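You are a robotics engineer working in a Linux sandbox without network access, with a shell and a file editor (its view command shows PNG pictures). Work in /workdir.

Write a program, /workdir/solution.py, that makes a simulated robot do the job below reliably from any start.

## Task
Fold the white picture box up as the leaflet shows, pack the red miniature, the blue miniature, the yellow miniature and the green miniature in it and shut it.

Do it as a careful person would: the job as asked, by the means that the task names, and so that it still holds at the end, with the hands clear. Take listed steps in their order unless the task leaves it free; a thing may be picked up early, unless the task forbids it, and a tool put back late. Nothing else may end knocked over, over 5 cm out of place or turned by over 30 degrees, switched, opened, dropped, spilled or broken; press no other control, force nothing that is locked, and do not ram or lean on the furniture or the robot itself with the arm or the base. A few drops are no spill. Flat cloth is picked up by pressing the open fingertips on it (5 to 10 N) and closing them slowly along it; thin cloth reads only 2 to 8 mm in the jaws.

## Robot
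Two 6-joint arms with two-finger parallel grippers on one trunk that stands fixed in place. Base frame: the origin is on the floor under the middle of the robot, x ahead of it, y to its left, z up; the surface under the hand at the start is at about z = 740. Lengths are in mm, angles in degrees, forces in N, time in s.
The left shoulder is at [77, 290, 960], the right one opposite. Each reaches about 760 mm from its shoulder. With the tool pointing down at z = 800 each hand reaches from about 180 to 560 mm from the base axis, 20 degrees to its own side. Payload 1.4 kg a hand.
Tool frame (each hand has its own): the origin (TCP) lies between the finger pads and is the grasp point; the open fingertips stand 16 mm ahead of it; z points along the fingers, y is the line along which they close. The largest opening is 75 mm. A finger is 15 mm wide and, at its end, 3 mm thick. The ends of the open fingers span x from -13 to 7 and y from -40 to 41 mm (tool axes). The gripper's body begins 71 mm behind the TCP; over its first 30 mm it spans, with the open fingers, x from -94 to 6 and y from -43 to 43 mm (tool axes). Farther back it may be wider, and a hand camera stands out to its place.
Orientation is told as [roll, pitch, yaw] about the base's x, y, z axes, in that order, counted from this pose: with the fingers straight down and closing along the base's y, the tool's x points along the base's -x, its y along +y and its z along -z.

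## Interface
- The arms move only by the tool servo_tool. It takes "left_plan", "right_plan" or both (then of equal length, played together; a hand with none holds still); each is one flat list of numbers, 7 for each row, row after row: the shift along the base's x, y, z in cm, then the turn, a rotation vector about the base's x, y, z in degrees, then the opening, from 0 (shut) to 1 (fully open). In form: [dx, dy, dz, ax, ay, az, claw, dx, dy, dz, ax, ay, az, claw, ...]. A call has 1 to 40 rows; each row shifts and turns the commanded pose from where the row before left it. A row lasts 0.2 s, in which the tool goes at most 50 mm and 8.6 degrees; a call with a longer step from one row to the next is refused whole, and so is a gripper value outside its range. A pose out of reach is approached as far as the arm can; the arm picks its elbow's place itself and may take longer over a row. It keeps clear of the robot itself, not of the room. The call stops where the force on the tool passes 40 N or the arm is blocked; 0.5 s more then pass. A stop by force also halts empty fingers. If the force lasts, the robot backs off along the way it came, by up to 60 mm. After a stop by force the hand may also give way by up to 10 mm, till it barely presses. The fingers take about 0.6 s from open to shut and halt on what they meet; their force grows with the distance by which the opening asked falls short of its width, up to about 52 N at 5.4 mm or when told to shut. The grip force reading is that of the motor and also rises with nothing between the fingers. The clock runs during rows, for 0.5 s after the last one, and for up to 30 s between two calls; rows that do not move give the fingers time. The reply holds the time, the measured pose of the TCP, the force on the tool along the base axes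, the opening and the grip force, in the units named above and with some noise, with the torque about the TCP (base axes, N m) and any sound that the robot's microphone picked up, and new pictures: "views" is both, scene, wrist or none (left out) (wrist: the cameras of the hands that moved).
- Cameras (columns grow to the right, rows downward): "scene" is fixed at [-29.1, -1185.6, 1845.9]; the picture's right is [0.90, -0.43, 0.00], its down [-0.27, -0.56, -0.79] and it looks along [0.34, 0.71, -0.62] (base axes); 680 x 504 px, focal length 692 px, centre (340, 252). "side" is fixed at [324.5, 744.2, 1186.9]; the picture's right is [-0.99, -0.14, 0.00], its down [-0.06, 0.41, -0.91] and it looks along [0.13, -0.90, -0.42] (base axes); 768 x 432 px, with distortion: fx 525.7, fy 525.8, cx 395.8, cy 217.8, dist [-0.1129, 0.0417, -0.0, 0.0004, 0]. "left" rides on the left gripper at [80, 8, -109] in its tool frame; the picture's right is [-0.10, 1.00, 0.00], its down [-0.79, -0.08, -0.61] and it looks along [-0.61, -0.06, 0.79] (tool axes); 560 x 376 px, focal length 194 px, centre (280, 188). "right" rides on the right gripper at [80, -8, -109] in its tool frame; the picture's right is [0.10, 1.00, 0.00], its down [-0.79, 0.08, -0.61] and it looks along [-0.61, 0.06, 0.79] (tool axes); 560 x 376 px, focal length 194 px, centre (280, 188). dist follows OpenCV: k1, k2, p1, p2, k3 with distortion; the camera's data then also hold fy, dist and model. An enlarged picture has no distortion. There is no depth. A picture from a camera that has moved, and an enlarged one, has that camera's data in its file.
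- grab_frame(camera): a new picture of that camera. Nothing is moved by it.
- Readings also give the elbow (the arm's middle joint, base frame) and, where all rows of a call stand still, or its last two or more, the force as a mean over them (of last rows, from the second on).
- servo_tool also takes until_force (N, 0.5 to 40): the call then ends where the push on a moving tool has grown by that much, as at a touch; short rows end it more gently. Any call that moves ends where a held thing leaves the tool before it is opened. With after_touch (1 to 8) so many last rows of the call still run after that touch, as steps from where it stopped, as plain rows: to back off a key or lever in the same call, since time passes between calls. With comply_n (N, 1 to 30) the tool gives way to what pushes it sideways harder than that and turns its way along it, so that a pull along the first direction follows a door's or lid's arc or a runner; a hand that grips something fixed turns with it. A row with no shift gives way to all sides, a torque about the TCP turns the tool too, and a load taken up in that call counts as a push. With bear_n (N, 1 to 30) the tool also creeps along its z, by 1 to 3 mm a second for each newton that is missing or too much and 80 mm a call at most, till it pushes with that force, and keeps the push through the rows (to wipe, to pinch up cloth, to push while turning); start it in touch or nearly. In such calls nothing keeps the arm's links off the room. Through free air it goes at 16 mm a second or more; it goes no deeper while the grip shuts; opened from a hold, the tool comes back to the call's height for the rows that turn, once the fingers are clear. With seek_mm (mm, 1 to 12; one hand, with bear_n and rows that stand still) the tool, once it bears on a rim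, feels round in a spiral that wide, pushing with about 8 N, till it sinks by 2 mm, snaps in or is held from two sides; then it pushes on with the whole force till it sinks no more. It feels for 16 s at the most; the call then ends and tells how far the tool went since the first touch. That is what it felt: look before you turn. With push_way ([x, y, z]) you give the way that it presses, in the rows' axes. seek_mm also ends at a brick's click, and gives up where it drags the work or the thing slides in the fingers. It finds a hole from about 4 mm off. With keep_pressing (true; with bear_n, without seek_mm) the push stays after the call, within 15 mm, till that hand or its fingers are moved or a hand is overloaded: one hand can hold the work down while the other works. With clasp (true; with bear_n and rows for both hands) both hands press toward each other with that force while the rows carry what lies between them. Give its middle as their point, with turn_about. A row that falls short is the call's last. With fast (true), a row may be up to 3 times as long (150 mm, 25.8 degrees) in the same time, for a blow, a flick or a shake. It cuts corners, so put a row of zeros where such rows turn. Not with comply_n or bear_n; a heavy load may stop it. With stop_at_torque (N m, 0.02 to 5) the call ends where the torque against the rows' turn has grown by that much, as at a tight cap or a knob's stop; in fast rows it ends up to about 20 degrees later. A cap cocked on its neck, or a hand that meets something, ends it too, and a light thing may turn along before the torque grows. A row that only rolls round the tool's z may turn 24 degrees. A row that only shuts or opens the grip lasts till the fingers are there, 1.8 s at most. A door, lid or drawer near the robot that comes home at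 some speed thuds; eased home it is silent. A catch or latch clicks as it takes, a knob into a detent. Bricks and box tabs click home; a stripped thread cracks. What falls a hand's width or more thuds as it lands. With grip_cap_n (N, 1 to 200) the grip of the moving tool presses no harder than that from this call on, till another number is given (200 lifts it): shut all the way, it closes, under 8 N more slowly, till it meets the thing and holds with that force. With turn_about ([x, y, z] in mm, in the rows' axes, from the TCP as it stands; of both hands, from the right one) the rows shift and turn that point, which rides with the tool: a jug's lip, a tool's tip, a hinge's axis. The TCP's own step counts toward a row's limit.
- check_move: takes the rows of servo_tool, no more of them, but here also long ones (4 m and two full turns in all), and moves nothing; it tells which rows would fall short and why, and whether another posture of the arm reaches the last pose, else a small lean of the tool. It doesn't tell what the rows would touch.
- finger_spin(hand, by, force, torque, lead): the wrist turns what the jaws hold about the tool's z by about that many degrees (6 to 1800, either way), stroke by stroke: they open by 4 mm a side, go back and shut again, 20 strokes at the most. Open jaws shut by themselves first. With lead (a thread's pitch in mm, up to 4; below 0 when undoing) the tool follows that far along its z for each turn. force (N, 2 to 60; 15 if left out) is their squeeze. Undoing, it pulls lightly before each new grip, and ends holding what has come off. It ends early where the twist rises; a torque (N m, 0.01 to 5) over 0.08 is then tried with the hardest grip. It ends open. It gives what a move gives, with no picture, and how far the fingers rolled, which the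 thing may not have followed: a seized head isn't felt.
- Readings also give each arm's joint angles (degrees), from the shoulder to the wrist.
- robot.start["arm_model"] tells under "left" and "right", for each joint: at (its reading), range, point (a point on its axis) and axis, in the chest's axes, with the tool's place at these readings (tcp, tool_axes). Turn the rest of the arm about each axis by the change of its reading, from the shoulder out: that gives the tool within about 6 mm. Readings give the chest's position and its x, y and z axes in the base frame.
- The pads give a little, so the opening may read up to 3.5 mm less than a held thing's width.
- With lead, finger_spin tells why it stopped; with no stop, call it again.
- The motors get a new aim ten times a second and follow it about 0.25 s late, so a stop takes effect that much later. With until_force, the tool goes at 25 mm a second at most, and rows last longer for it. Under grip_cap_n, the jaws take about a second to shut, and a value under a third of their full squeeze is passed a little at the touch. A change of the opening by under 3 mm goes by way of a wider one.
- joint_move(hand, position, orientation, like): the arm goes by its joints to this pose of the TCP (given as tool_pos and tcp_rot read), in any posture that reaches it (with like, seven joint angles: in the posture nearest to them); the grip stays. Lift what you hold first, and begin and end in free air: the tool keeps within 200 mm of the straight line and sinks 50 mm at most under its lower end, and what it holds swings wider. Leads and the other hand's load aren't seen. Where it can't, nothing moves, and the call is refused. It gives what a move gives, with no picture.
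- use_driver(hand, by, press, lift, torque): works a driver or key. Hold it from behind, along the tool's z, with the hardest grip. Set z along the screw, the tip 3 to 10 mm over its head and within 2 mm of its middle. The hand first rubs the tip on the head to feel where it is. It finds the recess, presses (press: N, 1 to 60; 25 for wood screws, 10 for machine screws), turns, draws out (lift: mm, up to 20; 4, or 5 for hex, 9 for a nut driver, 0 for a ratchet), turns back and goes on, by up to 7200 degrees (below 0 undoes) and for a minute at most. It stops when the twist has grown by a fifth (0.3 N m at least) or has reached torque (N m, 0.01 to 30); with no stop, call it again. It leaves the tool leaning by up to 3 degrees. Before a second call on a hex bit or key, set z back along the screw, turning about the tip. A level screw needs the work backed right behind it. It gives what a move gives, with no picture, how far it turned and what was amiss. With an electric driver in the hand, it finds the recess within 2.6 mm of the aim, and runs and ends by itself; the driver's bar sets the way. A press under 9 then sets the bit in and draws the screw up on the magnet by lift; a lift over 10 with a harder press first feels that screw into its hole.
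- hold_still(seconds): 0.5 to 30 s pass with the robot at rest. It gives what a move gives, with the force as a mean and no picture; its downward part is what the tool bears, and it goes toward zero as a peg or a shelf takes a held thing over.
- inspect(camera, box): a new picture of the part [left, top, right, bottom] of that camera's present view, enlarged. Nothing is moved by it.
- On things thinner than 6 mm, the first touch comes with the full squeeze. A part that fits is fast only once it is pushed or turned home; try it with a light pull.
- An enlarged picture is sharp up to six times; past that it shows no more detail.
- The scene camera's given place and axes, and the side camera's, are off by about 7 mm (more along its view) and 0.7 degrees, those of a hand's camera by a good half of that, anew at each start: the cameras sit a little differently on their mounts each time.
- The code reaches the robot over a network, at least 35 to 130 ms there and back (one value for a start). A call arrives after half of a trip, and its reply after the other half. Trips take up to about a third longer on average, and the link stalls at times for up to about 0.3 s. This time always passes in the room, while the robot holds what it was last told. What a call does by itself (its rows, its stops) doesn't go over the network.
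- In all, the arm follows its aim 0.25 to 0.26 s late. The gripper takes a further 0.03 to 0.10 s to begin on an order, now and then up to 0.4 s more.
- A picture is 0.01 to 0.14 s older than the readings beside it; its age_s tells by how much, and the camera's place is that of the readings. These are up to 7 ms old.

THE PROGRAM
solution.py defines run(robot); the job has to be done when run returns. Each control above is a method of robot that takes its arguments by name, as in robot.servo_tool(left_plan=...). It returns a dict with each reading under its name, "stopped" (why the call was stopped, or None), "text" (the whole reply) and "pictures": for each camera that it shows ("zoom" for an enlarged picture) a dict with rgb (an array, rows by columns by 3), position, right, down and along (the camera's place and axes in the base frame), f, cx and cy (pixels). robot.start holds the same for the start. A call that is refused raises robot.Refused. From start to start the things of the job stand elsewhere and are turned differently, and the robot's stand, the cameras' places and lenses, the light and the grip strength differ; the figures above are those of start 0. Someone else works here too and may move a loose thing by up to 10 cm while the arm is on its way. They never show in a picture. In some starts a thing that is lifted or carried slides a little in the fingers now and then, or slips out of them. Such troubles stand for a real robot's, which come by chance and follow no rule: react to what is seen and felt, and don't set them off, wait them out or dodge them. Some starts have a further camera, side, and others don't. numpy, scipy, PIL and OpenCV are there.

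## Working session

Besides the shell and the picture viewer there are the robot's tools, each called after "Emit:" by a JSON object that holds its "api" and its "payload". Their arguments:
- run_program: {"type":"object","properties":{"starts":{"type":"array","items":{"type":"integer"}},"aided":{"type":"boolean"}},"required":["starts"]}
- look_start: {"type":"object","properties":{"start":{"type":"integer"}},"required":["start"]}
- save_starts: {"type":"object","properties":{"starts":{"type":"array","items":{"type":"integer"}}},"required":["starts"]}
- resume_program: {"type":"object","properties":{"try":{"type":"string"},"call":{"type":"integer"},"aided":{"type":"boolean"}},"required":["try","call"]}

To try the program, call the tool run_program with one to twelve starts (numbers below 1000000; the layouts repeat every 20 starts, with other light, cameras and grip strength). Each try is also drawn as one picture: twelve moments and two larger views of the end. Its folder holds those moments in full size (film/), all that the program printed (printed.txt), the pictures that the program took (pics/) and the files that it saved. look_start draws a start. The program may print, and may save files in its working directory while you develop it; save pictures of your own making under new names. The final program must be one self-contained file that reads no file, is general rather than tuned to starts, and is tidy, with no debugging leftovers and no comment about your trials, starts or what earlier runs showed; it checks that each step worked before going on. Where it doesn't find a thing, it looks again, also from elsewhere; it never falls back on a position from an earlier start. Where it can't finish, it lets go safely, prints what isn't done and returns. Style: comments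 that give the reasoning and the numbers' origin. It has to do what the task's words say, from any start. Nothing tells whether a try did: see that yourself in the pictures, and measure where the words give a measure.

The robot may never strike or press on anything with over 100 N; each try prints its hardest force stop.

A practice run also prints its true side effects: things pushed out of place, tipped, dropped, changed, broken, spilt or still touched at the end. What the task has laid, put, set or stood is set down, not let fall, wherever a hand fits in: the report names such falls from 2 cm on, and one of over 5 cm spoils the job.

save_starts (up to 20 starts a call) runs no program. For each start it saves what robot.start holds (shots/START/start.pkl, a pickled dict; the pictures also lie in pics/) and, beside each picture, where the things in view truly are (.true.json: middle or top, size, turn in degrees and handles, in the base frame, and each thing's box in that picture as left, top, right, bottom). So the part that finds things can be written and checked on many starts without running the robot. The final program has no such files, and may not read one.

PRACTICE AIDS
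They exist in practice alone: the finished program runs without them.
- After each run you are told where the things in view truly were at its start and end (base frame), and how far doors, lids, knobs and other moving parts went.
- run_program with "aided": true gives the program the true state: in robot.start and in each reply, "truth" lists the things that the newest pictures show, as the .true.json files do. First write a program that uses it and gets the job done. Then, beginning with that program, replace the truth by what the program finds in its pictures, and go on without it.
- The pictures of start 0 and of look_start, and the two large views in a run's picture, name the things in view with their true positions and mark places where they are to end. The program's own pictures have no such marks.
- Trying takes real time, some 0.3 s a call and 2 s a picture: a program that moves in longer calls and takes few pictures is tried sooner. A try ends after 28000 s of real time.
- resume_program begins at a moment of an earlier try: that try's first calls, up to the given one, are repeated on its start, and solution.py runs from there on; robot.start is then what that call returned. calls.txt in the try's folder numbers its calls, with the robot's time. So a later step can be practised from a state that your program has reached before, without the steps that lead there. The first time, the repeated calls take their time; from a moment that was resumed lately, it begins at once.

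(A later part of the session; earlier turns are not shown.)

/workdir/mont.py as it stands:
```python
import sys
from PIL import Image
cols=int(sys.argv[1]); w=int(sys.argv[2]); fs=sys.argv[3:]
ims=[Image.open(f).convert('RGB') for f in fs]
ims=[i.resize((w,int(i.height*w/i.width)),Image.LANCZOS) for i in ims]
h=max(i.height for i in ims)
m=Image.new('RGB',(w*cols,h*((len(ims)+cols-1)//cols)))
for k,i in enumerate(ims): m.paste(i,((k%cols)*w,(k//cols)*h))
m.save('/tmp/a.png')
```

```bash
cd /workdir && sed -n 620,918p src/job.py
```

```text
        self.take_handle()
        self.left.to(*self.handle(14, unfolded=self.angle('side+') - 96), push=vec(1.2, -0.6, -10), step=3)
        self.rig.hold(12)
        self.note('side+')  #DEV
        self.eye.expect(3, **{'side+': 84})
        self.leave_handle()

    def near_grip(self, height, angle=None):
        """The right hand's grip on the near side, leaning well back to leave the left hand room."""
        angle = angle or self.angle('side-')
        place = self.on('side-', (-91.5 - height, -45 + (14 - height) * sin(34), CARD / 2), **{'side-': angle})
        return place, self.heading() @ turn(0, angle - 90, 0) @ self.heading().T @ self.stance(self.right, 34, 90)

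    def roll_pose(self, front, top, inner, tilt, opening=0):
        """The left hand with its inner fingertip on the outer face of the inner wall, near the tab."""
        point = ROLL_X, np.interp(front, (20, 70), (168, 165)), -1
        place = self.on('inner', point, front=front, top=top, inner=inner)
        return place, self.heading() @ turn(-tilt, 0, 0) @ DOWN, vec(0, -opening / 2, 16)

    def open_way(self):
        """For a wall that is still straight: the shut fingers slide under its end and push it up and over.

        Returns a function from a stage's angles to the hand's pose and push, and the stages. The push grows as the
        lever shortens from the whole wall to the inner wall alone.
        """
        front, top, inner = (self.angle(name) for name in FRONT)
        front = 4 if front < 12 else front - 6

        def stage(front, top, opening=0):
            bent = front + top + inner
            push = vec(0, -sin(bent), cos(bent)) * np.interp(bent, (90, 115, 160), (2, 7, 8))
            pose = self.roll_pose(front, top, inner, np.interp(bent, (90, 155), (55, -6)), opening)
            return *pose, self.heading() @ push
        way = [(front, top)] + [(angle, top) for angle in range(15, 91, 15) if angle > front]
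        way += [(90, angle) for angle in (15, 30, 45, 60) if top < angle < 68 - inner]
        return stage, way + [(90, 68 - inner), (90, 68 - inner, 18)]

    def curled_way(self):
        """For a wall that has sprung back curled: the open jaws straddle it, and the outer finger pushes it up."""
        def stage(front, opening=SPAN):
            R = self.heading() @ turn(-np.interp(front, (40, 90), (55, 28)), 0, 0) @ DOWN
            push = vec(0, -sin(front), cos(front)) * np.interp(front, (45, 90), (1, 6))
            place = self.on('front', (ROLL_X, 129.5, -1), front=front)
            return place, R, vec(0, opening / 2, 16), self.heading() @ push
        return stage, [(10,), (30,), (45,), (60,), (75,), (90,), (90, 43)]

    def raise_front(self, curled):
        """The left hand raises the wall while the right holds the box by its near side."""
        arm, holder = self.left, self.right
        stage, (first, *way) = self.curled_way() if curled else self.open_way()
        back = self.heading() @ vec(0, 35, 0)
        place, R, point, _ = stage(*first)
        self.gather({arm: (place + back + UP * 25, R, point, 2 * abs(point[1])),
                     holder: (*self.near_grip(55), SHUT_TIP, 36)})
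        self.sight(arm, holder)
        place = stage(*first)[0]
        holder.settle().to(*self.near_grip(14), step=8).wait(1, claw=0)
        arm.settle().to(place + back, point=point, step=8).go()
        if holder.opening() < 1:
            raise Trouble('the near side is not in the fingers')
        if self.angle('front') < 12 + 10 * curled:      # no finger gets under it unless the blank is lifted
            spot, held = self.near_grip(14)
            holder.to(spot + UP * 25, turn(0, 4, 0) @ held, step=8).go()
        arm.to(place, point=point, step=8).go()
        holder.to(*self.near_grip(14), step=8).to(push=vec(2, 2, -22)).go()
        self.eye.expect(3, front=max(6, self.angle('front')))
        self.look(holder)
        root = vec(0, 0, 30)                   # where the held side meets the base (tool axes)
        held, origin = holder.at(root), self.box[:3].copy()
        extra = np.zeros(3)
        for angles in way:
            for _ in range(4):
                place, R, point, push = stage(*angles)
                arm.to(place, R, point, push + extra, 2 * abs(point[1]), 6, True).go()
                extra = np.clip(extra + arm.lack(point), -9, 9)
                self.box[:2] = (origin + holder.at(root) - held)[:2]      # the box goes as far as the holder gives
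                if np.linalg.norm(arm.at(point) - place) < 5:
                    break
            if angles[0] == 75:                # only now upright: sooner, its ear would lie on the wall and block it
                holder.to(R=self.near_grip(14, 95)[1], point=root, push=holder.push, step=4).go()
            if angles[0] in (45, 75) or angles in way[-2:] or angles[:2] == (90, way[0][-1]): self.note('front top inner ear+ ear- side+ side-')  #DEV

    def bear_down(self, place, R, point, force, inward=0):
        """Presses a fingertip down to a place, harder if it stays high; returns whether it got there."""
        arm = self.left
        for down in (force, force + 4, force + 8):
            arm.to(place, R, point, self.heading() @ vec(0, -inward, -min(down, 26)), -2 * point[1], 3, True)
            arm.wait(3).go()
            if (arm.at(point) - place)[2] < 4:
                break
        return (arm.at(point) - place)[2] < 9

    def free_near_side(self, rows):
        """The wall's top holds the ears now. The near side has to be free to come square with it."""
        holder = self.right
        holder.to(step=4).wait(1, claw=24)
        self.left.wait(rows).go()
        self.rise(holder)
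        holder.to(holder.at() * (1, 1, 0) + (0, -70, TABLE + 90)).go()

    def roll_inner(self, curled):
        """Bends the inner wall down into the box with one finger while the other backs the front wall.

        The jaws close as it goes down: the finger is 23 mm from the hinge, and the finished wall is 9 mm thick.
        A wall that has been bent before is soft and takes half the force.
        """
        arm = self.left
        if not curled:
            self.bear_down(*self.roll_pose(90, 90, 0, 0, 18), 22)
            self.free_near_side(15)
            self.note('front top inner ear+ ear- side+ side-')  #DEV
        inward = self.heading() @ (vec(0, -5, -4) if curled else vec(0, -1.5, -8))
        # The outer finger opens over the wall's top and swings down outside it.
        for top, tilt, opening in ((68, -7, 18), (68, -7, 43), (72, 14, 43), (78, 13, 34))[3 * curled:]:
            arm.to(*self.roll_pose(90, top, 8, tilt, opening), inward, opening, 4, True).go()
        self.note('front top inner ear+ ear- side+ side-')  #DEV
        for opening, tilt, force in ((31, 9, 14), (27, 4, 12), (24, 0, 11), (21, 0, 10), (18, 0, 9), (15, 0, 8),
                                     (12, 0, 8), (9, 0, 8)):
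            pose = self.roll_pose(90, 90, np.degrees(np.arccos((opening - 9) / 23)), tilt, opening)
            if not (self.bear_down(*pose, force / 2, opening / 7) if curled else self.bear_down(*pose, force)):
                self.note('front top inner ear+ ear- side+ side-')  #DEV
                return False
            if opening in (27, 18): self.note('front top inner ear+ ear- side+ side-')  #DEV
            if curled and opening == 15:
                self.free_near_side(1)
        return True

    def lock_tabs(self):
        """Pinches the double wall and rocks the hand, which shears the inner wall down till both tabs click."""
        arm = self.left

        def pose(rock):
            return self.place(ROLL_X, 93.5, 14), self.heading() @ turn(rock, 0, 0) @ DOWN
        for rock, down in ((12, 12), (14, 15), (16, 18)):
            arm.wait(4, claw=6).go()
            if arm.opening() < 7.3:            # both walls and the ear between them read about 9
                return False
            for share in (0.5, 1):
                arm.to(*pose(rock * share), push=-UP * down, claw=6, step=3).wait(4).go()
            self.note('front top inner ear+ ear- side+ side-')  #DEV
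            arm.to(*pose(rock), step=3).go()
            arm.to(*pose(0), claw=14, step=3).go()      # back with a loose grip, like a ratchet
            if self.rig.clicks >= 2:
                break
        arm.wait(3, claw=SPAN)                 # wide, for a wall that springs back would wedge between the fingers
        self.rise(arm)
        arm.go()
        self.eye.expect(2, front=90, top=77, inner=103, **{'side+': 89, 'side-': 89, 'ear+': 90, 'ear-': 90})
        self.eye.loosen(5, 2)
        return True

    def front_stands(self):
        return self.angle('front') > 78 and self.angle('top') + self.angle('inner') > 160

    def seat(self):
        """Presses on the wall's top, so that the tabs go all the way in. Returns whether both have clicked."""
        arm = self.left
        self.park(self.right)
        for x in (0, 40, -40):
            self.travel(arm, self.place(x, 91, 58), self.stance(arm, 0, 90), claw=0)
            self.sight(arm)
            if not self.front_stands():
                break
            arm.settle().to(self.place(x, 91, 44), step=4).to(push=-UP * 28).wait(10).go()
            self.note('front top inner side+')  #DEV
            self.lift(arm)
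            self.rig.go()
            if self.rig.clicks >= 2:
                return True
        return False

    def fold_front(self):
        if not self.front_stands():
            self.slide(366, 0, 2)
            self.straighten()
            self.rig.clicks = 0
            curled = self.angle('top') + self.angle('inner') > 80
            self.raise_front(curled)
            if not (self.roll_inner(curled) and self.lock_tabs()):
                self.left.to(step=3).wait(3, claw=SPAN).go()
                self.eye.expect(15, front=45, top=65, inner=25)
                self.eye.loosen(8, 3)
                self.doubt_sides()
                raise Trouble('the inner wall does not roll over')
        if not self.seat():                    # no clicks were heard, so the wall's shape has to tell
            self.eye.expect(10, **{name: self.angle(name) for name in FRONT})
            self.overview()
            if not self.front_stands() or self.angle('top') < 80:
                raise Trouble('the tabs are not in their slots')
        self.eye.expect(1, front=90, top=90, inner=90)

    # ----- From here on the stiff front wall is the left hand's handle

    def front_grip(self, height=16, tipped=0):
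        tip = turn(-tipped, 0, 0)
        return self.place(*(vec(0, 98, 0) + tip @ vec(0, -5, height))), self.heading() @ tip @ DOWN

    def holds_front(self):
        return self.left.claw == 6.5 and 6.8 < self.left.opening() < 13

    def take_front(self):
        self.park(self.right)
        self.eye.expect(1, front=90, top=90, inner=90)
        self.travel(self.left, *self.front_grip(60), claw=36)
        self.sight(self.left)
        self.left.settle().to(*self.front_grip(), step=8).wait(1, claw=6.5).to(push=-UP * 14).go()
        if not self.holds_front():
            raise Trouble('the front wall is not in the fingers')

    def stands(self, x, y, yaw):
        return (np.abs(self.box[[0, 1, 3]] - (x, y, yaw)) < (12, 20, 7)).all()

    def hold_at(self, x, y, yaw, lifted=8):
        """Sets the box where the right hand can do its next fold, and keeps it pressed to the table there."""
        if not self.holds_front():
            self.take_front()
        if self.stands(x, y, yaw):
            return
        self.left.to(*self.front_grip(16 + lifted, -1), step=8)
        self.box[[0, 1, 3]] = x, y, yaw
        self.left.to(*self.front_grip(16 + lifted, -1), step=8).to(*self.front_grip(), step=4).to(push=-UP * 14).go()
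        self.eye.loosen(6, 3)
        self.look(self.left, self.right)
        if not self.holds_front():
            raise Trouble('the front wall has slipped from the fingers')

    def put_box(self, x, y):
        """Leaves the box square to the robot. With miniatures in it, it is barely lifted."""
        if not self.stands(x, y, 0):
            self.hold_at(x, y, 0, 2 if self.packed else 8)
        if self.holds_front():
            self.left.to(step=3).wait(1, claw=36)
            self.rise(self.left)
            self.rig.go()

    # ----- Leaflet 6: the back wall and the lid up

    def opened(self):
        """The lid's angle to the table: 0 is flat and 180 shut."""
        return self.angle('back') + self.angle('lid')

    def lid_stands(self):
        return self.opened() > 47 and self.angle('back') > 25

    def lid_pose(self, bent, y, tilt):
        """The shut fingertips on the lid's outer face; the back wall stops at the heels, then the lid's hinge bends."""
        back = min(bent, 90)
        return self.on('lid', (0, y, -2), back=back, lid=bent - back), self.heading() @ turn(tilt, 0, 0) @ DOWN

    def look_at_lid(self):
        self.doubt_lid()
        self.travel(self.right, vec(380, -380, TABLE + 190), turn(25, -15, 0) @ DOWN)
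        self.look(self.right, self.left)

    def raise_lid(self):
        if not self.lid_stands():
            self.crease_lid()

    def crease_lid(self):
        """Creases both hinges, so that the lid rests at some 60 degrees: there its wings and flap are in reach."""
        arm, start = self.right, self.opened()

        def pose(bent):
            return self.lid_pose(bent, np.interp(bent, (30, 70), (-332, -295)), np.interp(bent, (55, 120), (55, 35)))
        self.hold_at(360, 20, 0)
        under = max(1.5, start - 8)
        back = self.heading() @ vec(0, -45, 0)
        self.travel(arm, pose(under)[0] + back + UP * 20, pose(under)[1], claw=0)
        self.sight(arm, self.left)
        place = pose(under)[0]
        arm.settle().to(place + back, step=8)
        if start < 10:                         # the left hand tips the box, which lifts the lid's end off the table
            self.left.to(*self.front_grip(16, 9), step=3).go()
        arm.to(place, step=8).go()
        self.left.to(*self.front_grip(), step=3).to(push=-UP * 14).go()
        for bent in np.arange(55, under + 3, -5)[::-1]:
            arm.to(*pose(bent), step=20)
        # The fingers run down the lid, over its hinge, and push the back wall itself upright: a push on the lid would
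        # crease the lid's hinge instead.
        for y, z, force in ((-155, 47, 0), (-139, 53, 3), (-124, 50, 4), (-117, 36, 5), (-109, 30, 7), (-99, 30, 8)):
            arm.to(self.place(0, y, z), push=self.heading() @ vec(0, force, 0), step=6 if force else 20)
            if force: self.rig.go(); self.note('back lid', arm)  #DEV
        self.rig.hold(10)
        self.note('back lid side+ side- heel+ heel- ear+ ear-', arm)  #DEV
        for bent in range(90, 126, 5):
            arm.to(*pose(bent), step=20)
        self.rig.hold(3)
        self.note('back lid side+ side- heel+ heel- ear+ ear-', arm)  #DEV
        for bent in range(115, 40, -10):
            arm.to(*pose(bent), step=20)
        self.rig.go()
        self.eye.expect(8, back=44, lid=max(15, self.angle('lid')))
        self.look_at_lid()
        if not self.lid_stands():
            raise Trouble('the lid does not stay up')

    # ----- Leaflet 7: the wings and the flap in

    def edge_grip(self, name, point, out, lean, **angles):
```

```bash
cd /workdir && cat src/dev.py mk && ls runs | tail -30
```

```text
import pickle,builtins,os,traceback
DRY=os.getcwd().startswith('/tmp/dry')
NOTES=True; MAXBAD=5; import time
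LOG=open('log.txt','w')
def log(*a): builtins.print(*a,file=LOG,flush=True)
def f1(v,f='%.1f'): return '('+' '.join(f%x for x in np.ravel(v))+')'
TN={'left side':'side+','right side':'side-','left front ear':'ear+','right front ear':'ear-','left back ear':'heel+','right back ear':'heel-','front wall':'front','wall top':'top','inner wall':'inner','back wall':'back','lid':'lid','left lid wing':'wing+','right lid wing':'wing-','lid flap':'flap'}
def tr(r): return {t['name'].replace('white picture box','').strip():t for t in r.get('truth',[])}
def tangs(r): return {TN[k]:v['now'] for k,v in tr(r).items() if 'now' in v and k in TN}
def save(n,rgb): cv2.imwrite(n+'.jpg',rgb[...,::-1],[cv2.IMWRITE_JPEG_QUALITY,92])
def draw(v,R,t):
    im=v.rgb.copy(); keep,P,sl,miss,w,_=v.edges(R,t,1)
    for u,ww in zip(v.project(P),w): cv2.circle(im,tuple(int(x) for x in np.round(u)),1,(255,0,0) if ww<.4 else (0,0,255),-1)
    return im
class Spy:
    def __init__(s,robot,start,n): s.r,s.start,s.n,s.Refused=robot,start,n,robot.Refused; s.fresh={}; s.truth={}; s.box=None; s.things={}
    def __getattr__(s,k):
        def call(**a):
            r=getattr(s.r,k)(**a); s.n+=1; s.truth.update(tangs(r)); s.fresh.update(tangs(r)); s.things.update(tr(r))
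            if '' in tr(r): t=tr(r)['']; s.box=vec(*t['centre'],(t['yaw']+360)%360-180,t['tilt'])
            for l in r['text'].split('\n'):
                if l and not l.startswith(('time','left_','right_','chest','left joints','right joints','stops so far')) and k in('servo_tool','hold_still') and not DRY: log('  >>',s.n,l.replace('stopped in ','').replace('; the commanded pose is now the measured one','').replace('out of reach, approached as far as the arm can','OOR')[:130])
            return r
        return call
class Dev(Job):
    n=0; rec=[]
    def local(s,P): return s.heading().T@(P-s.box[:3])
    def look(s,*arms):
        if DRY: s.eye.P[range(4,19),range(4,19)]=1; return [View(s.robot.start['pictures'][a.name]) for a in arms]
        s.robot.fresh={}
        return Job.look(s,*arms)
    def looked(s,shots,fits):
        e=s.eye
        if fits is None:
            s.before=e.x.copy(),e.P.copy(),[e.seen_at[a] for a in(s.left,s.right)]
            return
        T=s.robot.fresh; bad={k:s.angle(k)-v for k,v in T.items() if abs(s.angle(k)-v)>4.5}
        off=s.box[[0,1,3]]-s.robot.box[[0,1,3]]; jump=s.off is None or np.abs(off-s.off).max()>4; s.off=off
        s.rec.append(dict(shots=[(v.rgb,v.free,a.name,qq,a.slip.copy(),v.f,v.centre) for v,a,qq in shots],before=s.before,x=e.x.copy(),truth=dict(T),box=s.robot.box,things=dict(s.robot.things),n=s.n,tints=s.tints))
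        for v,a,_ in shots: save('v%03d'%s.n,draw(v,*e.frames())); s.n+=1
        new={k:v for k,v in T.items() if abs(v-s.last.get(k,0))>3.5}; s.last.update(new)
        log('v%03d'%(s.n-1),'#%d'%s.robot.n,''.join(a.name[0] for _,a,_ in shots),'/'.join('%.2f'%f[1] for f in fits),f1(s.box[[0,1,3]],'%.0f'),('off'+f1(off,'%.0f'))*int(jump),' '.join('%s=%.0f'%kv for kv in new.items()),'ERR '*bool(bad)+' '.join('%s%+.0f'%kv for kv in bad.items()))
    def shown(s,name): return DRY or Job.shown(s,name)
    def tmini(s,colour):
        t=s.robot.things[colour+' miniature']; return vec(*t['centre'][:2],t['centre'][2]-8,t['yaw']%180-90)
    def find_mini(s,view,colour,floor=BOARD_TOP):
        if DRY: return None if floor!=BOARD_TOP else vec(*s.place(*s.packed[colour],3),0) if colour in s.packed else s.tmini(colour)
        p=Job.find_mini(s,view,colour,floor); builtins.print(' '+colour[0]+('-' if p is None else f1((p-s.tmini(colour))[[0,1,3]]-(*s.off[:2],0),'%.0f')),end='',file=LOG); return p
    def calibrate(s):
        Job.calibrate(s)
        if DRY: s.outset=float(np.clip(s.tmini('blue')[0]-594,0,25))
        log('outset',s.outset)
    def shut(s):
        try: Job.shut(s)
        except Trouble:
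            if not DRY: raise
    def is_shut(s): return DRY or Job.is_shut(s)
    def chose(s,arm,tilt,p): log('  PICK',arm.name,tilt,f1(p[:2],'%.0f'))
    def in_hand(s,off): log(' in hand',f1(off,'%.0f'))
    def stowed(s,colour):
        if DRY: return
        s.robot.inspect(camera='side',box=[20,20,660,420])
        t=s.tmini(colour); b=s.robot.box
        log('     in box',f1(turn(0,0,-b[3])@(t[:3]-vec(*b[:2],740)),'%.0f'),'%.0f'%(t[3]-b[3]))
    def troubled(s,e):
        log('TROUBLE #%d'%s.robot.n,repr(e),[f.name for f in traceback.extract_tb(e.__traceback__)[1:5]]); s.bad=getattr(s,'bad',0)+1
        pickle.dump(s.state(),open('ck_t%d.pkl'%s.robot.n,'wb'))
        if s.bad>MAXBAD: raise RuntimeError('enough')
    def note(s,name,arm=None,cam='side'):
        arm=arm or s.left
        s.robot.fresh={}; R=s.rig.reply
        if name and NOTES: s.robot.inspect(camera=cam,box=[20,20,660,420])
        p,Rr=arm.pose(); gp,gR=arm.goal()
        log('   ',' '.join('%s=%.0f%s'%(n,s.robot.truth.get(n,-99),'?'*(n not in s.robot.fresh)) for n in name.split()),'o%.1f g%.0f'%(arm.opening(),arm.grip()),'e',f1(s.heading().T@(p+Rr@SHUT_TIP-gp-gR@SHUT_TIP),'%.0f'),'F',f1(R[arm.name+'_force'],'%.0f'))
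    def routed(s,route,path):
        if route.most<0: log('ROUTE',route.arm.name,'%.0f'%route.most,len(path),[f.line[:60] for f in traceback.extract_stack()[-5:-2]][-2:])
    def trace(s,arm,force=0): DRY or builtins.print(' F'+f1(arm.force(),'%.0f') if force else ' %s%.0f/g%.0f'%(arm.name[0],arm.opening(),arm.grip()),file=LOG,end='')
    def probe(s,hand,tag=''): s.note(hand.name,hand.arm)
    def shot(s,cam='scene',at=(0,0,20),w=110):
        if DRY: return
        if cam in('left','right'): box=[100,20,460,300]
        else:
            u=View(s.robot.start['pictures'][cam]).project(s.place(*at)); box=[int(max(0,u[0]-w)),int(max(0,u[1]-w*.7)),int(u[0]+w),int(u[1]+w*.7)]
        r=s.robot.inspect(camera=cam,box=box); save('v%03d'%s.n,r['pictures']['zoom']['rgb']); log('v%03d'%s.n,'zoom',cam); s.n+=1
    def state(s):
        e=s.eye
        return dict(start=s.robot.start,n=s.robot.n,truth=s.robot.truth,tbox=s.robot.box,things=s.robot.things,reply={k:v for k,v in s.rig.reply.items() if k!='pictures'},x=e.x,P=e.P,seen=[e.seen_at[a] for a in(s.left,s.right)],
            arms=[{k:getattr(a,k) for k in('command','q','push','claw','slip','rows')} for a in(s.left,s.right)],job={k:v for k,v in s.__dict__.items() if k not in('robot','rig','left','right','arms','eye','box','n','last','before','shots','load')})
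    def restore(s,c):
        e=s.eye; e.x[:]=c['x']; e.P[:]=c['P']; s.rig.reply=c['reply']; s.robot.truth,s.robot.box,s.robot.things=c['truth'],c['tbox'],c['things']; s.__dict__.update(c['job'])
        for a,q,d in zip((s.left,s.right),c['seen'],c['arms']): e.seen_at[a]=q; a.__dict__.update(d)
NAMES=[f.__name__ for f,_ in STEPS]
WORST={}; GAP=45; JOB=[]
def planned(rig,arm,q,aim):
    if not DRY: return
    o=rig.left if arm is rig.right else rig.right; b=arm.chain.balls(q,arm.claw); c=arm.chain.balls(aim,arm.claw)[:20]; c=c[c[:,2]-c[:,3]<880]
    where=tuple(f.name for f in traceback.extract_stack() if f.filename.endswith('solution.py') and f.name not in('planned','add','to','swing','run','travel','rise','route','attempt','gather','<lambda>'))
    card=np.vstack([d@R.T+t for d,R,t in zip(BLANK.dots,*JOB[0].eye.frames())]); card=np.c_[card,np.zeros(len(card))]
    for k,v,lim in(('armcard',gap(b[12:],card),5),('gap',gap(b,o.chain.balls(o.q,o.claw)),GAP),('stand',(c[:,0]-c[:,3]).min(initial=999),160),('limit',min(arm.chain.room(q),arm.chain.room(aim)),0.6)):
        if v<lim and v<WORST.get((k,arm.name,where),999): WORST[k,arm.name,where]=v
Rig.planned=planned
def run(robot):
    c=pickle.load(open(RESUME,'rb')) if RESUME else None; t0=time.time()
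    fresh=c and c['reply'] is None
    if fresh: c['reply']={k:v for k,v in robot.start.items() if k!='pictures'}
    if DRY and c: robot.r.update(c['reply'])
    spy=Spy(robot,c['start'] if c else robot.start,c['n'] if c else 0); s=Dev(spy); s.off=None; s.last={}; JOB.append(s)
    spy.things.update(tr(spy.start))
    if c: s.restore(c); s.bad=0; s.rig.clicks=2*(NAMES.index((TODO or NAMES)[0])>6)
    if fresh:
        for a in s.arms: a.resync(); a.claw=min(SPAN,a.opening()); a.command=a.chain.pose(a.q+SAG)
    try:
        for step in TODO or NAMES:
            log('==',step,'#%d'%spy.n,time.strftime('%H:%M:%S'),'t=%.0f'%s.rig.reply['time']); pickle.dump(s.state(),open('ck_%s.pkl'%step,'wb'))
            if not s.attempt(getattr(Dev,step)): log('GAVE UP'); break
        pickle.dump(s.state(),open('ck_end.pkl','wb'))
    except Exception as e: log('CRASH',repr(e)); [log('  at',f.name,f.line[:90]) for f in traceback.extract_tb(e.__traceback__)[-3:]]
    for k,v in WORST.items(): log('WARN',k,'%.0f'%v)
    log('== end #%d'%spy.n,time.strftime('%H:%M:%S')); pickle.dump(s.rec,open('rec.pkl','wb'))
#!/bin/bash
# ./mk START [RUN CKPT [steps...]]   builds the dev solution (optionally resuming) and dry-runs it
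cd /workdir; S=$1; R=None; T='[]'
if [ -n "$2" ]; then D=$(ls -d runs/$2*_start$S | tail -1); R="'/workdir/$D/ck_$3.pkl'"; C=$3; shift 3; T=$(python3 -c "import sys;print(sys.argv[1:])" "$@"); [ "$T" = '[]' ] && T="NAMES[NAMES.index('$C'):]"
python3 -c "import pickle;print('resume try','$(basename $D)','call',pickle.load(open($R,'rb'))['n'])"; fi
(cat src/arm.py src/box.py src/eye.py src/find.py src/job.py src/dev.py; [ -f src/x.py ] && cat src/x.py; echo "RESUME=$R; TODO=$T") > solution.py
python3 dry.py $((S%20)) 2>&1 | tail -4; grep -v ' push (' /tmp/dry/log.txt | grep -v "^==" | tail -12 | cut -c1-170
080_start109
080_start110
080_start111
081_start112
081_start113
081_start114
081_start115
081_start116
081_start117
081_start118
081_start119
081_start140
081_start145
081_start149
081_start150
082_start116
083_start160
083_start161
083_start162
083_start163
083_start164
083_start165
083_start166
083_start167
083_start168
083_start169
083_start170
083_start171
085_start164
086_start164
```

```bash
cd /workdir && cat runs/086_start164/log.txt | cut -c1-200 | head -90; ls runs/086_start164/pics | head -80
```

```text
== raise_lid #268 15:04:58 t=543
v000 #271 l 0.79 (377 -3 0) off(-5 8 1) top=90 inner=89 front=89 side+=89 side-=89 heel+=88 heel-=91 
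v002 #275 lr 0.80 (360 18 -0)  ear-=90 
v004 #278 rl 0.80 (361 18 0)   
  >> 280 row 3 (right hand): the force on the tool passed its limit at 40 N (the readings are from after the stop)
    back=-0 lid=1 o0.0 g0 e (-1 2 -1) F (3 -1 -0)
    back=-0 lid=1 o0.0 g0 e (-2 3 1) F (1 -2 1)
    back=-0 lid=1 o0.0 g0 e (-3 5 1) F (-1 -0 3)
    back=-0 lid=1 o0.0 g0 e (-3 9 5) F (2 -0 2)
    back=-0 lid=1 o0.0 g0 e (-3 12 7) F (-2 -1 2)
    back=-0 lid=1 side+=89 side-=89 heel+=88 heel-=91 ear+=-99? ear-=90 o0.0 g0 e (-4 12 7) F (1 0 2)
    back=-0 lid=1? side+=89 side-=89 heel+=88 heel-=91 ear+=-99? ear-=90 o0.0 g0 e (0 -4 -4) F (-4 -2 -1)
v006 #300 rl 0.68/0.78 (364 22 1)   
TROUBLE #300 Trouble('the lid does not stay up') ['raise_lid', 'crease_lid']
v008 #305 lr 0.81 (365 24 1)   
v009 #308 l 0.80 (363 25 1)   
v011 #312 rl 0.79 (363 24 1)   
    back=22 lid=54 o0.0 g30 e (-2 1 -2) F (1 -3 -3)
    back=26 lid=72 o0.0 g31 e (-3 1 -0) F (-1 -5 2)
    back=20 lid=104 o0.0 g30 e (-3 5 6) F (2 -5 2)
    back=22 lid=123 o0.0 g30 e (-4 7 7) F (-3 -4 3)
    back=22 lid=125 o0.0 g30 e (-4 2 8) F (2 -10 3)
    back=22 lid=125 side+=89? side-=89? heel+=89 heel-=91 ear+=-99? ear-=90 o0.0 g30 e (-4 3 8) F (-0 -9 5)
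    back=22? lid=113 side+=89 side-=89 heel+=89? heel-=91? ear+=-99? ear-=90 o0.0 g30 e (-1 -1 -1) F (-4 -3 -0)
v013 #335 rl 0.56/0.56/0.46 (366 29 1)  back=8 ERR back+13
TROUBLE #335 Trouble('the lid does not stay up') ['raise_lid', 'crease_lid']
v015 #342 lr 0.64/0.70/0.65 (368 35 1) off(-2 13 2) lid=70 ERR lid-12 back+8
v016 #345 l 0.80 (365 31 1) off(-5 9 2)  ERR back+8
v018 #349 rl 0.81 (366 28 1)  inner=93 ERR lid-9
    back=11 lid=82 o0.0 g39 e (0 5 4) F (7 -2 -3)
    back=13 lid=99 o0.0 g38 e (-1 7 5) F (-1 -2 2)
    back=11 lid=117 o0.0 g38 e (-1 11 11) F (0 -1 4)
    back=15 lid=128 o0.0 g38 e (-1 13 12) F (0 -3 3)
    back=17 lid=127 o0.0 g38 e (-2 6 13) F (1 -10 4)
    back=18 lid=127 side+=89? side-=89? heel+=89 heel-=91 ear+=-99? ear-=90 o0.0 g39 e (-2 7 13) F (0 -8 4)
    back=18? lid=114 side+=89 side-=89 heel+=89? heel-=91? ear+=-99? ear-=90 o0.0 g39 e (1 -2 -0) F (-3 -3 -1)
v020 #370 rl 0.84 (367 28 1)   
TROUBLE #370 Trouble('the lid does not stay up') ['raise_lid', 'crease_lid']
v022 #376 lr 0.76 (370 29 1)   
v023 #379 l 0.75 (367 31 1)   
v025 #383 rl 0.83 (368 31 2)   
    back=10 lid=84 o0.0 g42 e (-1 5 1) F (4 -1 -2)
    back=13 lid=100 o0.0 g42 e (-1 7 5) F (0 -1 2)
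    back=12 lid=118 o0.0 g43 e (-2 12 9) F (-3 -0 3)
    back=15 lid=128 o0.0 g42 e (-2 12 11) F (-0 -3 3)
    back=16 lid=128 o0.0 g42 e (-2 4 11) F (-2 -10 3)
    back=17 lid=127 side+=89? side-=89? heel+=89 heel-=91 ear+=-99? ear-=90 o0.0 g42 e (-2 5 12) F (-2 -9 5)
    back=17? lid=114 side+=89 side-=89 heel+=89? heel-=91? ear+=-99? ear-=90 o0.0 g43 e (-0 -1 -0) F (-4 -2 -1)
v027 #404 rl 0.84 (367 32 2)   
TROUBLE #404 Trouble('the lid does not stay up') ['raise_lid', 'crease_lid']
v029 #410 lr 0.78 (369 31 2)  top=86 
v030 #413 l 0.79 (367 32 2)   
v032 #417 rl 0.83 (368 33 2)   
    back=9 lid=84 o0.0 g40 e (-2 4 0) F (-0 -1 -1)
    back=13 lid=101 o0.0 g41 e (-2 8 4) F (2 -2 1)
    back=12 lid=119 o0.0 g41 e (-2 12 9) F (-4 -0 4)
    back=15 lid=128 o0.0 g41 e (-3 12 11) F (-1 -4 3)
    back=17 lid=127 o0.0 g41 e (-2 6 12) F (-1 -10 3)
    back=18 lid=127 side+=89? side-=89? heel+=89 heel-=91 ear+=-99? ear-=90 o0.0 g41 e (-2 7 12) F (-0 -9 4)
    back=18? lid=114 side+=89 side-=89 heel+=89? heel-=91? ear+=-99? ear-=90 o0.0 g41 e (0 -1 -1) F (-4 -2 -1)
v034 #438 rl 0.86 (368 34 2)   
TROUBLE #438 Trouble('the lid does not stay up') ['raise_lid', 'crease_lid']
v036 #444 lr 0.78 (370 34 2)   
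v037 #447 l 0.80 (367 35 2)   ERR top+5
v039 #451 rl 0.83 (368 35 2)   ERR inner-5
    back=10 lid=84 o0.0 g42 e (-0 5 2) F (4 -2 -2)
    back=13 lid=100 o0.0 g42 e (-1 7 5) F (-0 -2 2)
    back=12 lid=118 o0.0 g42 e (-1 12 9) F (-4 -1 3)
    back=16 lid=128 o0.0 g42 e (-1 13 11) F (-3 -2 3)
    back=17 lid=128 o0.0 g42 e (-2 6 12) F (-1 -9 4)
    back=18 lid=127 side+=89? side-=89? heel+=90 heel-=91 ear+=-99? ear-=90 o0.0 g42 e (-1 7 12) F (1 -8 4)
    back=18? lid=114 side+=89 side-=89 heel+=90? heel-=91? ear+=-99? ear-=90 o0.0 g42 e (0 -1 -1) F (-4 -3 -0)
v041 #472 rl 0.86 (368 36 2)   ERR inner-5
TROUBLE #472 Trouble('the lid does not stay up') ['raise_lid', 'crease_lid']
CRASH RuntimeError('enough')
  at run if not s.attempt(getattr(Dev,step)): log('GAVE UP'); break
  at attempt self.troubled(trouble)  #DEV
  at troubled if s.bad>MAXBAD: raise RuntimeError('enough')
== end #472 15:18:29
314_left.json
314_left.png
317_left.json
317_left.png
318_right.json
318_right.png
320_right.json
320_right.png
321_left.json
321_left.png
327_zoom.json
327_zoom.png
329_zoom.json
329_zoom.png
331_zoom.json
331_zoom.png
333_zoom.json
333_zoom.png
335_zoom.json
335_zoom.png
337_zoom.json
337_zoom.png
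340_zoom.json
340_zoom.png
343_right.json
343_right.png
344_left.json
344_left.png
349_left.json
349_left.png
350_right.json
350_right.png
353_left.json
353_left.png
356_right.json
356_right.png
357_left.json
357_left.png
362_zoom.json
362_zoom.png
364_zoom.json
364_zoom.png
366_zoom.json
366_zoom.png
368_zoom.json
368_zoom.png
371_zoom.json
371_zoom.png
373_zoom.json
373_zoom.png
376_zoom.json
376_zoom.png
379_right.json
379_right.png
380_left.json
380_left.png
381_scene.json
381_scene.png
386_left.json
386_left.png
387_right.json
387_right.png
388_scene.json
388_scene.png
391_left.json
391_left.png
394_right.json
394_right.png
395_left.json
395_left.png
399_zoom.json
399_zoom.png
401_zoom.json
401_zoom.png
403_zoom.json
403_zoom.png
405_zoom.json
405_zoom.png
407_zoom.json
407_zoom.png
```

```bash
cd /workdir && cat runs/085_start164/log.txt | cut -c1-200 | head -60; ls runs/085_start164/pics | grep zoom | grep png
```

```text
== raise_lid #268 14:41:49 t=543
v000 #271 l 0.80 (377 -3 0) off(-5 8 1) top=90 inner=89 front=89 ear+=90 ear-=90 side+=89 side-=89 heel+=88 heel-=91 
v002 #275 lr 0.82 (361 18 -0)   
v004 #278 rl 0.81 (362 18 0)   
    back=-0? lid=4 side+=89 side-=89 heel+=88? heel-=91? ear+=90 ear-=90 o0.0 g42 e (-5 3 -1) F (1 -2 -2)
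    back=64 lid=59 side+=89? side-=89? heel+=88 heel-=91 ear+=90 ear-=90 o0.0 g42 e (-6 9 11) F (3 -3 -1)
    back=64? lid=60 side+=89 side-=89 heel+=88? heel-=91? ear+=90 ear-=90 o0.0 g43 e (-5 -0 1) F (-4 -3 -1)
v006 #292 rl 0.81 (363 23 1)   
== fold_near_wing #292 14:43:50 t=596
v008 #295 lr 0.81 (345 63 -20)  back=31 
v009 #297 r 0.73 (346 66 -20)  lid=27 
    back=31? lid=25 flap=-12 wing-=149 o2.2 g55 e (-2 0 -1) F (1 1 0)
v011 #306 rl 0.84 (344 65 -20)   
== fold_far_wing #306 14:45:51 t=645
v012 #309 r 0.69/0.71/0.75 (344 65 -20)   
    back=31? lid=24 flap=-14 wing+=150 o2.2 g55 e (-3 -1 -1) F (3 2 -0)
v014 #318 rl 0.87 (344 65 -20)   
== fold_flap #318 14:47:38 t=687
v016 #322 lr 0.67/0.72/0.45 (336 20 20) off(-2 8 3)  
v017 #324 r 0.76 (336 22 19)  wing-=86 
    back=30? lid=27 flap=111 o2.0 g55 e (-2 -2 1) F (0 -1 4)
v019 #332 rl 0.77 (335 21 20)  flap=65 
== pack #332 14:49:21 t=725
v021 #335 lr 0.79 (419 -4 0)   ERR flap-6
v023 #340 lr 0.82 (419 -5 -0)  wing+=90 back=19 
 r(-0 6 0) r(5 6 1) y(-1 7 2) y(-0 7 -1) b(3 5 1) b(4 7 3) g(-2 6 6) g(-1 6 6)  PICK right 18 (575 -96)
v024 #343 r 0.90 (418 -5 0)   
 r(4 7 3)v025 #349 r 0.70/0.70/0.37 (418 -4 -0)   
 r(2 2 2) in hand (-2 2 1)
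     o48.8 g54 e (-1 1 1) F (-1 -2 6)
     in box (37 -34 3) 2
  PICK right 33 (587 -13)
v026 #356 r 0.81 (418 -5 -0)   
 b(1 5 2)v027 #361 r 0.81 (420 -4 -0)   
 b(2 -3 2) in hand (-2 -1 1)
     o48.8 g54 e (-0 1 2) F (-2 0 7)
     in box (-41 -31 3) 2
  PICK left 24 (592 68)
v028 #368 l 0.82 (420 -5 0)   
 y(-3 6 3)v029 #373 l 0.72 (419 -4 0)   
 y(-2 3 5) in hand (0 1 -0)
     o49.1 g54 e (-1 -0 2) F (-3 3 5)
     in box (38 32 3) -3
  PICK left 21 (602 148)
v030 #380 l 0.85 (420 -6 -0)   
 g(-3 7 3)v031 #385 l 0.77 (420 -3 0)   
 g(-0 1 2) in hand (-1 1 0)
     o49.1 g53 e (2 -0 2) F (-1 0 7)
     in box (-37 35 3) -2
v033 #393 lr 0.79 (418 1 -0) off(-3 17 2)  ERR flap+5
 r(2 -7 1) r(3 -2 2) y(0 -5 -1) y- b(2 -7 3) b(3 -6 2) g(-0 -7 -1) g(1 -4 -1)== shut #393 14:52:35 t=825
v034 #396 l 0.84 (419 -5 -0) off(-2 11 2)  ERR flap+5
v036 #400 lr 0.73 (377 -1 1)  inner=92 
v038 #405 lr 0.90 (377 -2 0)   ERR flap+6
    back=72 lid=64 flap=65 wing+=87 wing-=86 side+=89? side-=89? heel+=88? heel-=91? o0.0 g42 e (4 -13 49) F (-5 -17 22)
    back=72? lid=62 flap=65 wing+=92 wing-=92 side+=89? side-=92 heel+=88? heel-=91? o0.0 g42 e (6 7 55) F (-2 -11 30)
    back=87 lid=94 flap=-48 wing+=89 wing-=88 o0.0 g43 e (3 -7 -4) F (-2 -1 16)
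v040 #420 lr 0.75 (380 3 0) off(2 16 2) flap=-9 lid=91 back=86 ERR flap+94 lid+7 back-8
== end #420 14:54:43
325_zoom.png
329_zoom.png
332_zoom.png
347_zoom.png
359_zoom.png
374_zoom.png
400_zoom.png
412_zoom.png
425_zoom.png
437_zoom.png
458_zoom.png
461_zoom.png
464_zoom.png
```

```bash
cd /workdir && python3 mont.py 3 520 runs/086_start164/pics/{327,335,362,364,366,371}_zoom.png runs/085_start164/pics/{325,329,332}_zoom.png
```

```text
(no output)
```

View /tmp/a.png

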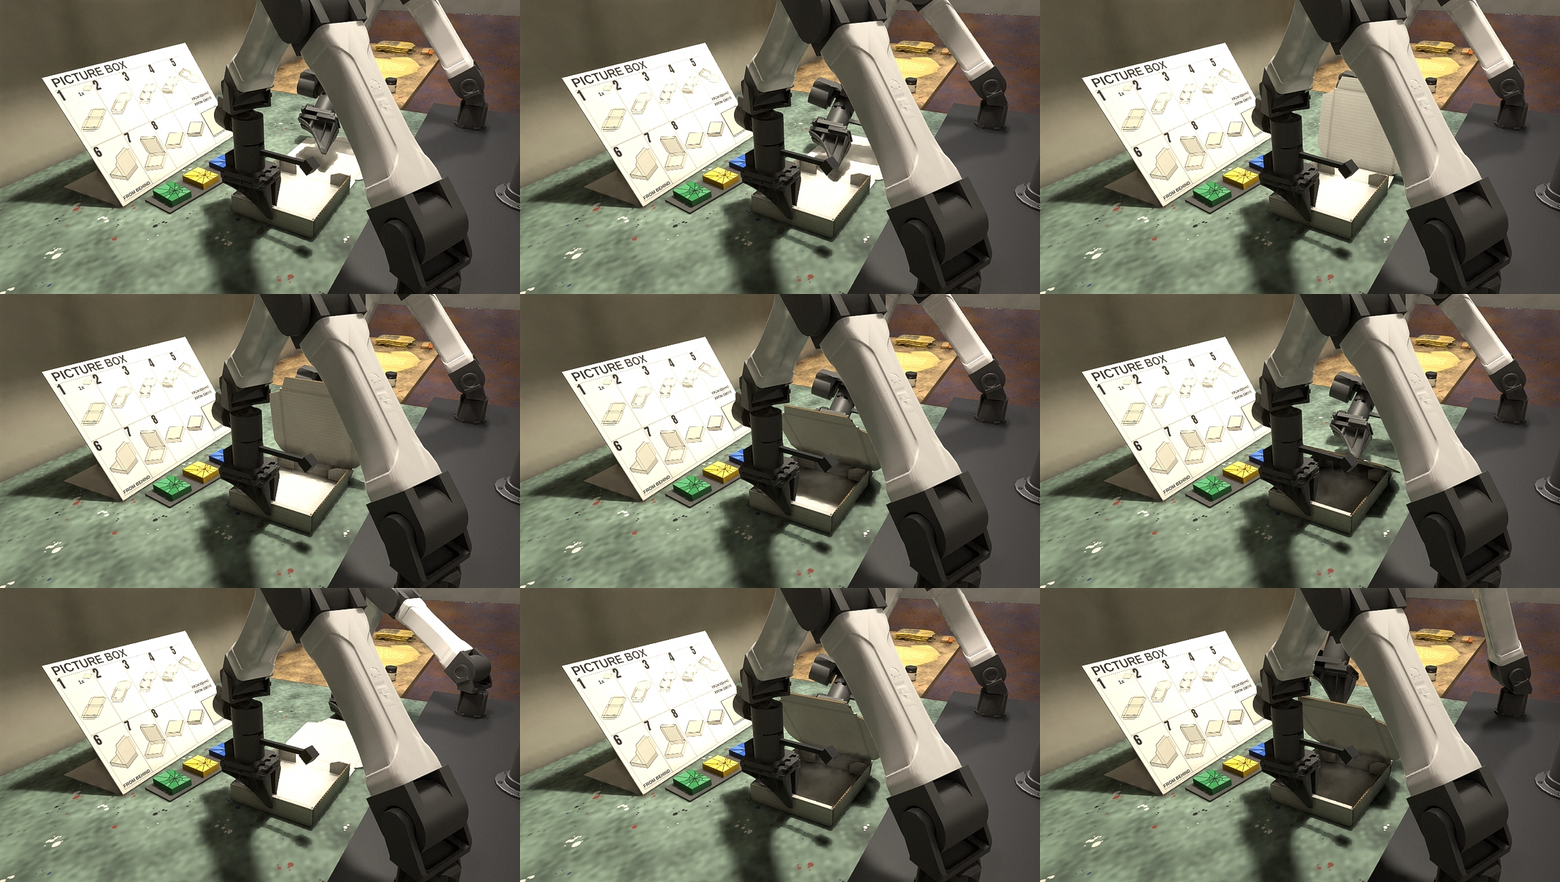

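```bash
cd /workdir && sed -n '277,283p' runs/086_start164/calls.txt | cut -c1-400; for s in 168 171; do grep -n -i "force" runs/083_start$s/calls.txt | cut -c1-300 | head -5; done; ls runs/086_start164 | head -30; grep -l "40 N" runs/08[01]*/log.txt | head -20
```

```text
277 558.3 s grab_frame
278 558.3 s grab_frame
279 559.9 s servo_tool
280 561.1 s servo_tool
281 563.0 s servo_tool
282 569.8 s servo_tool
283 569.9 s inspect
calls.txt
ck_raise_lid.pkl
ck_t300.pkl
ck_t335.pkl
ck_t370.pkl
ck_t404.pkl
ck_t438.pkl
ck_t472.pkl
film
film.png
log.txt
pics
printed.txt
rec.pkl
solution.py
v000.jpg
v001.jpg
v002.jpg
v003.jpg
v004.jpg
v005.jpg
v006.jpg
v007.jpg
v008.jpg
v009.jpg
v010.jpg
v011.jpg
v012.jpg
v013.jpg
v014.jpg
runs/080_start101/log.txt
runs/080_start104/log.txt
runs/080_start108/log.txt
runs/080_start110/log.txt
runs/081_start114/log.txt
runs/081_start115/log.txt
```

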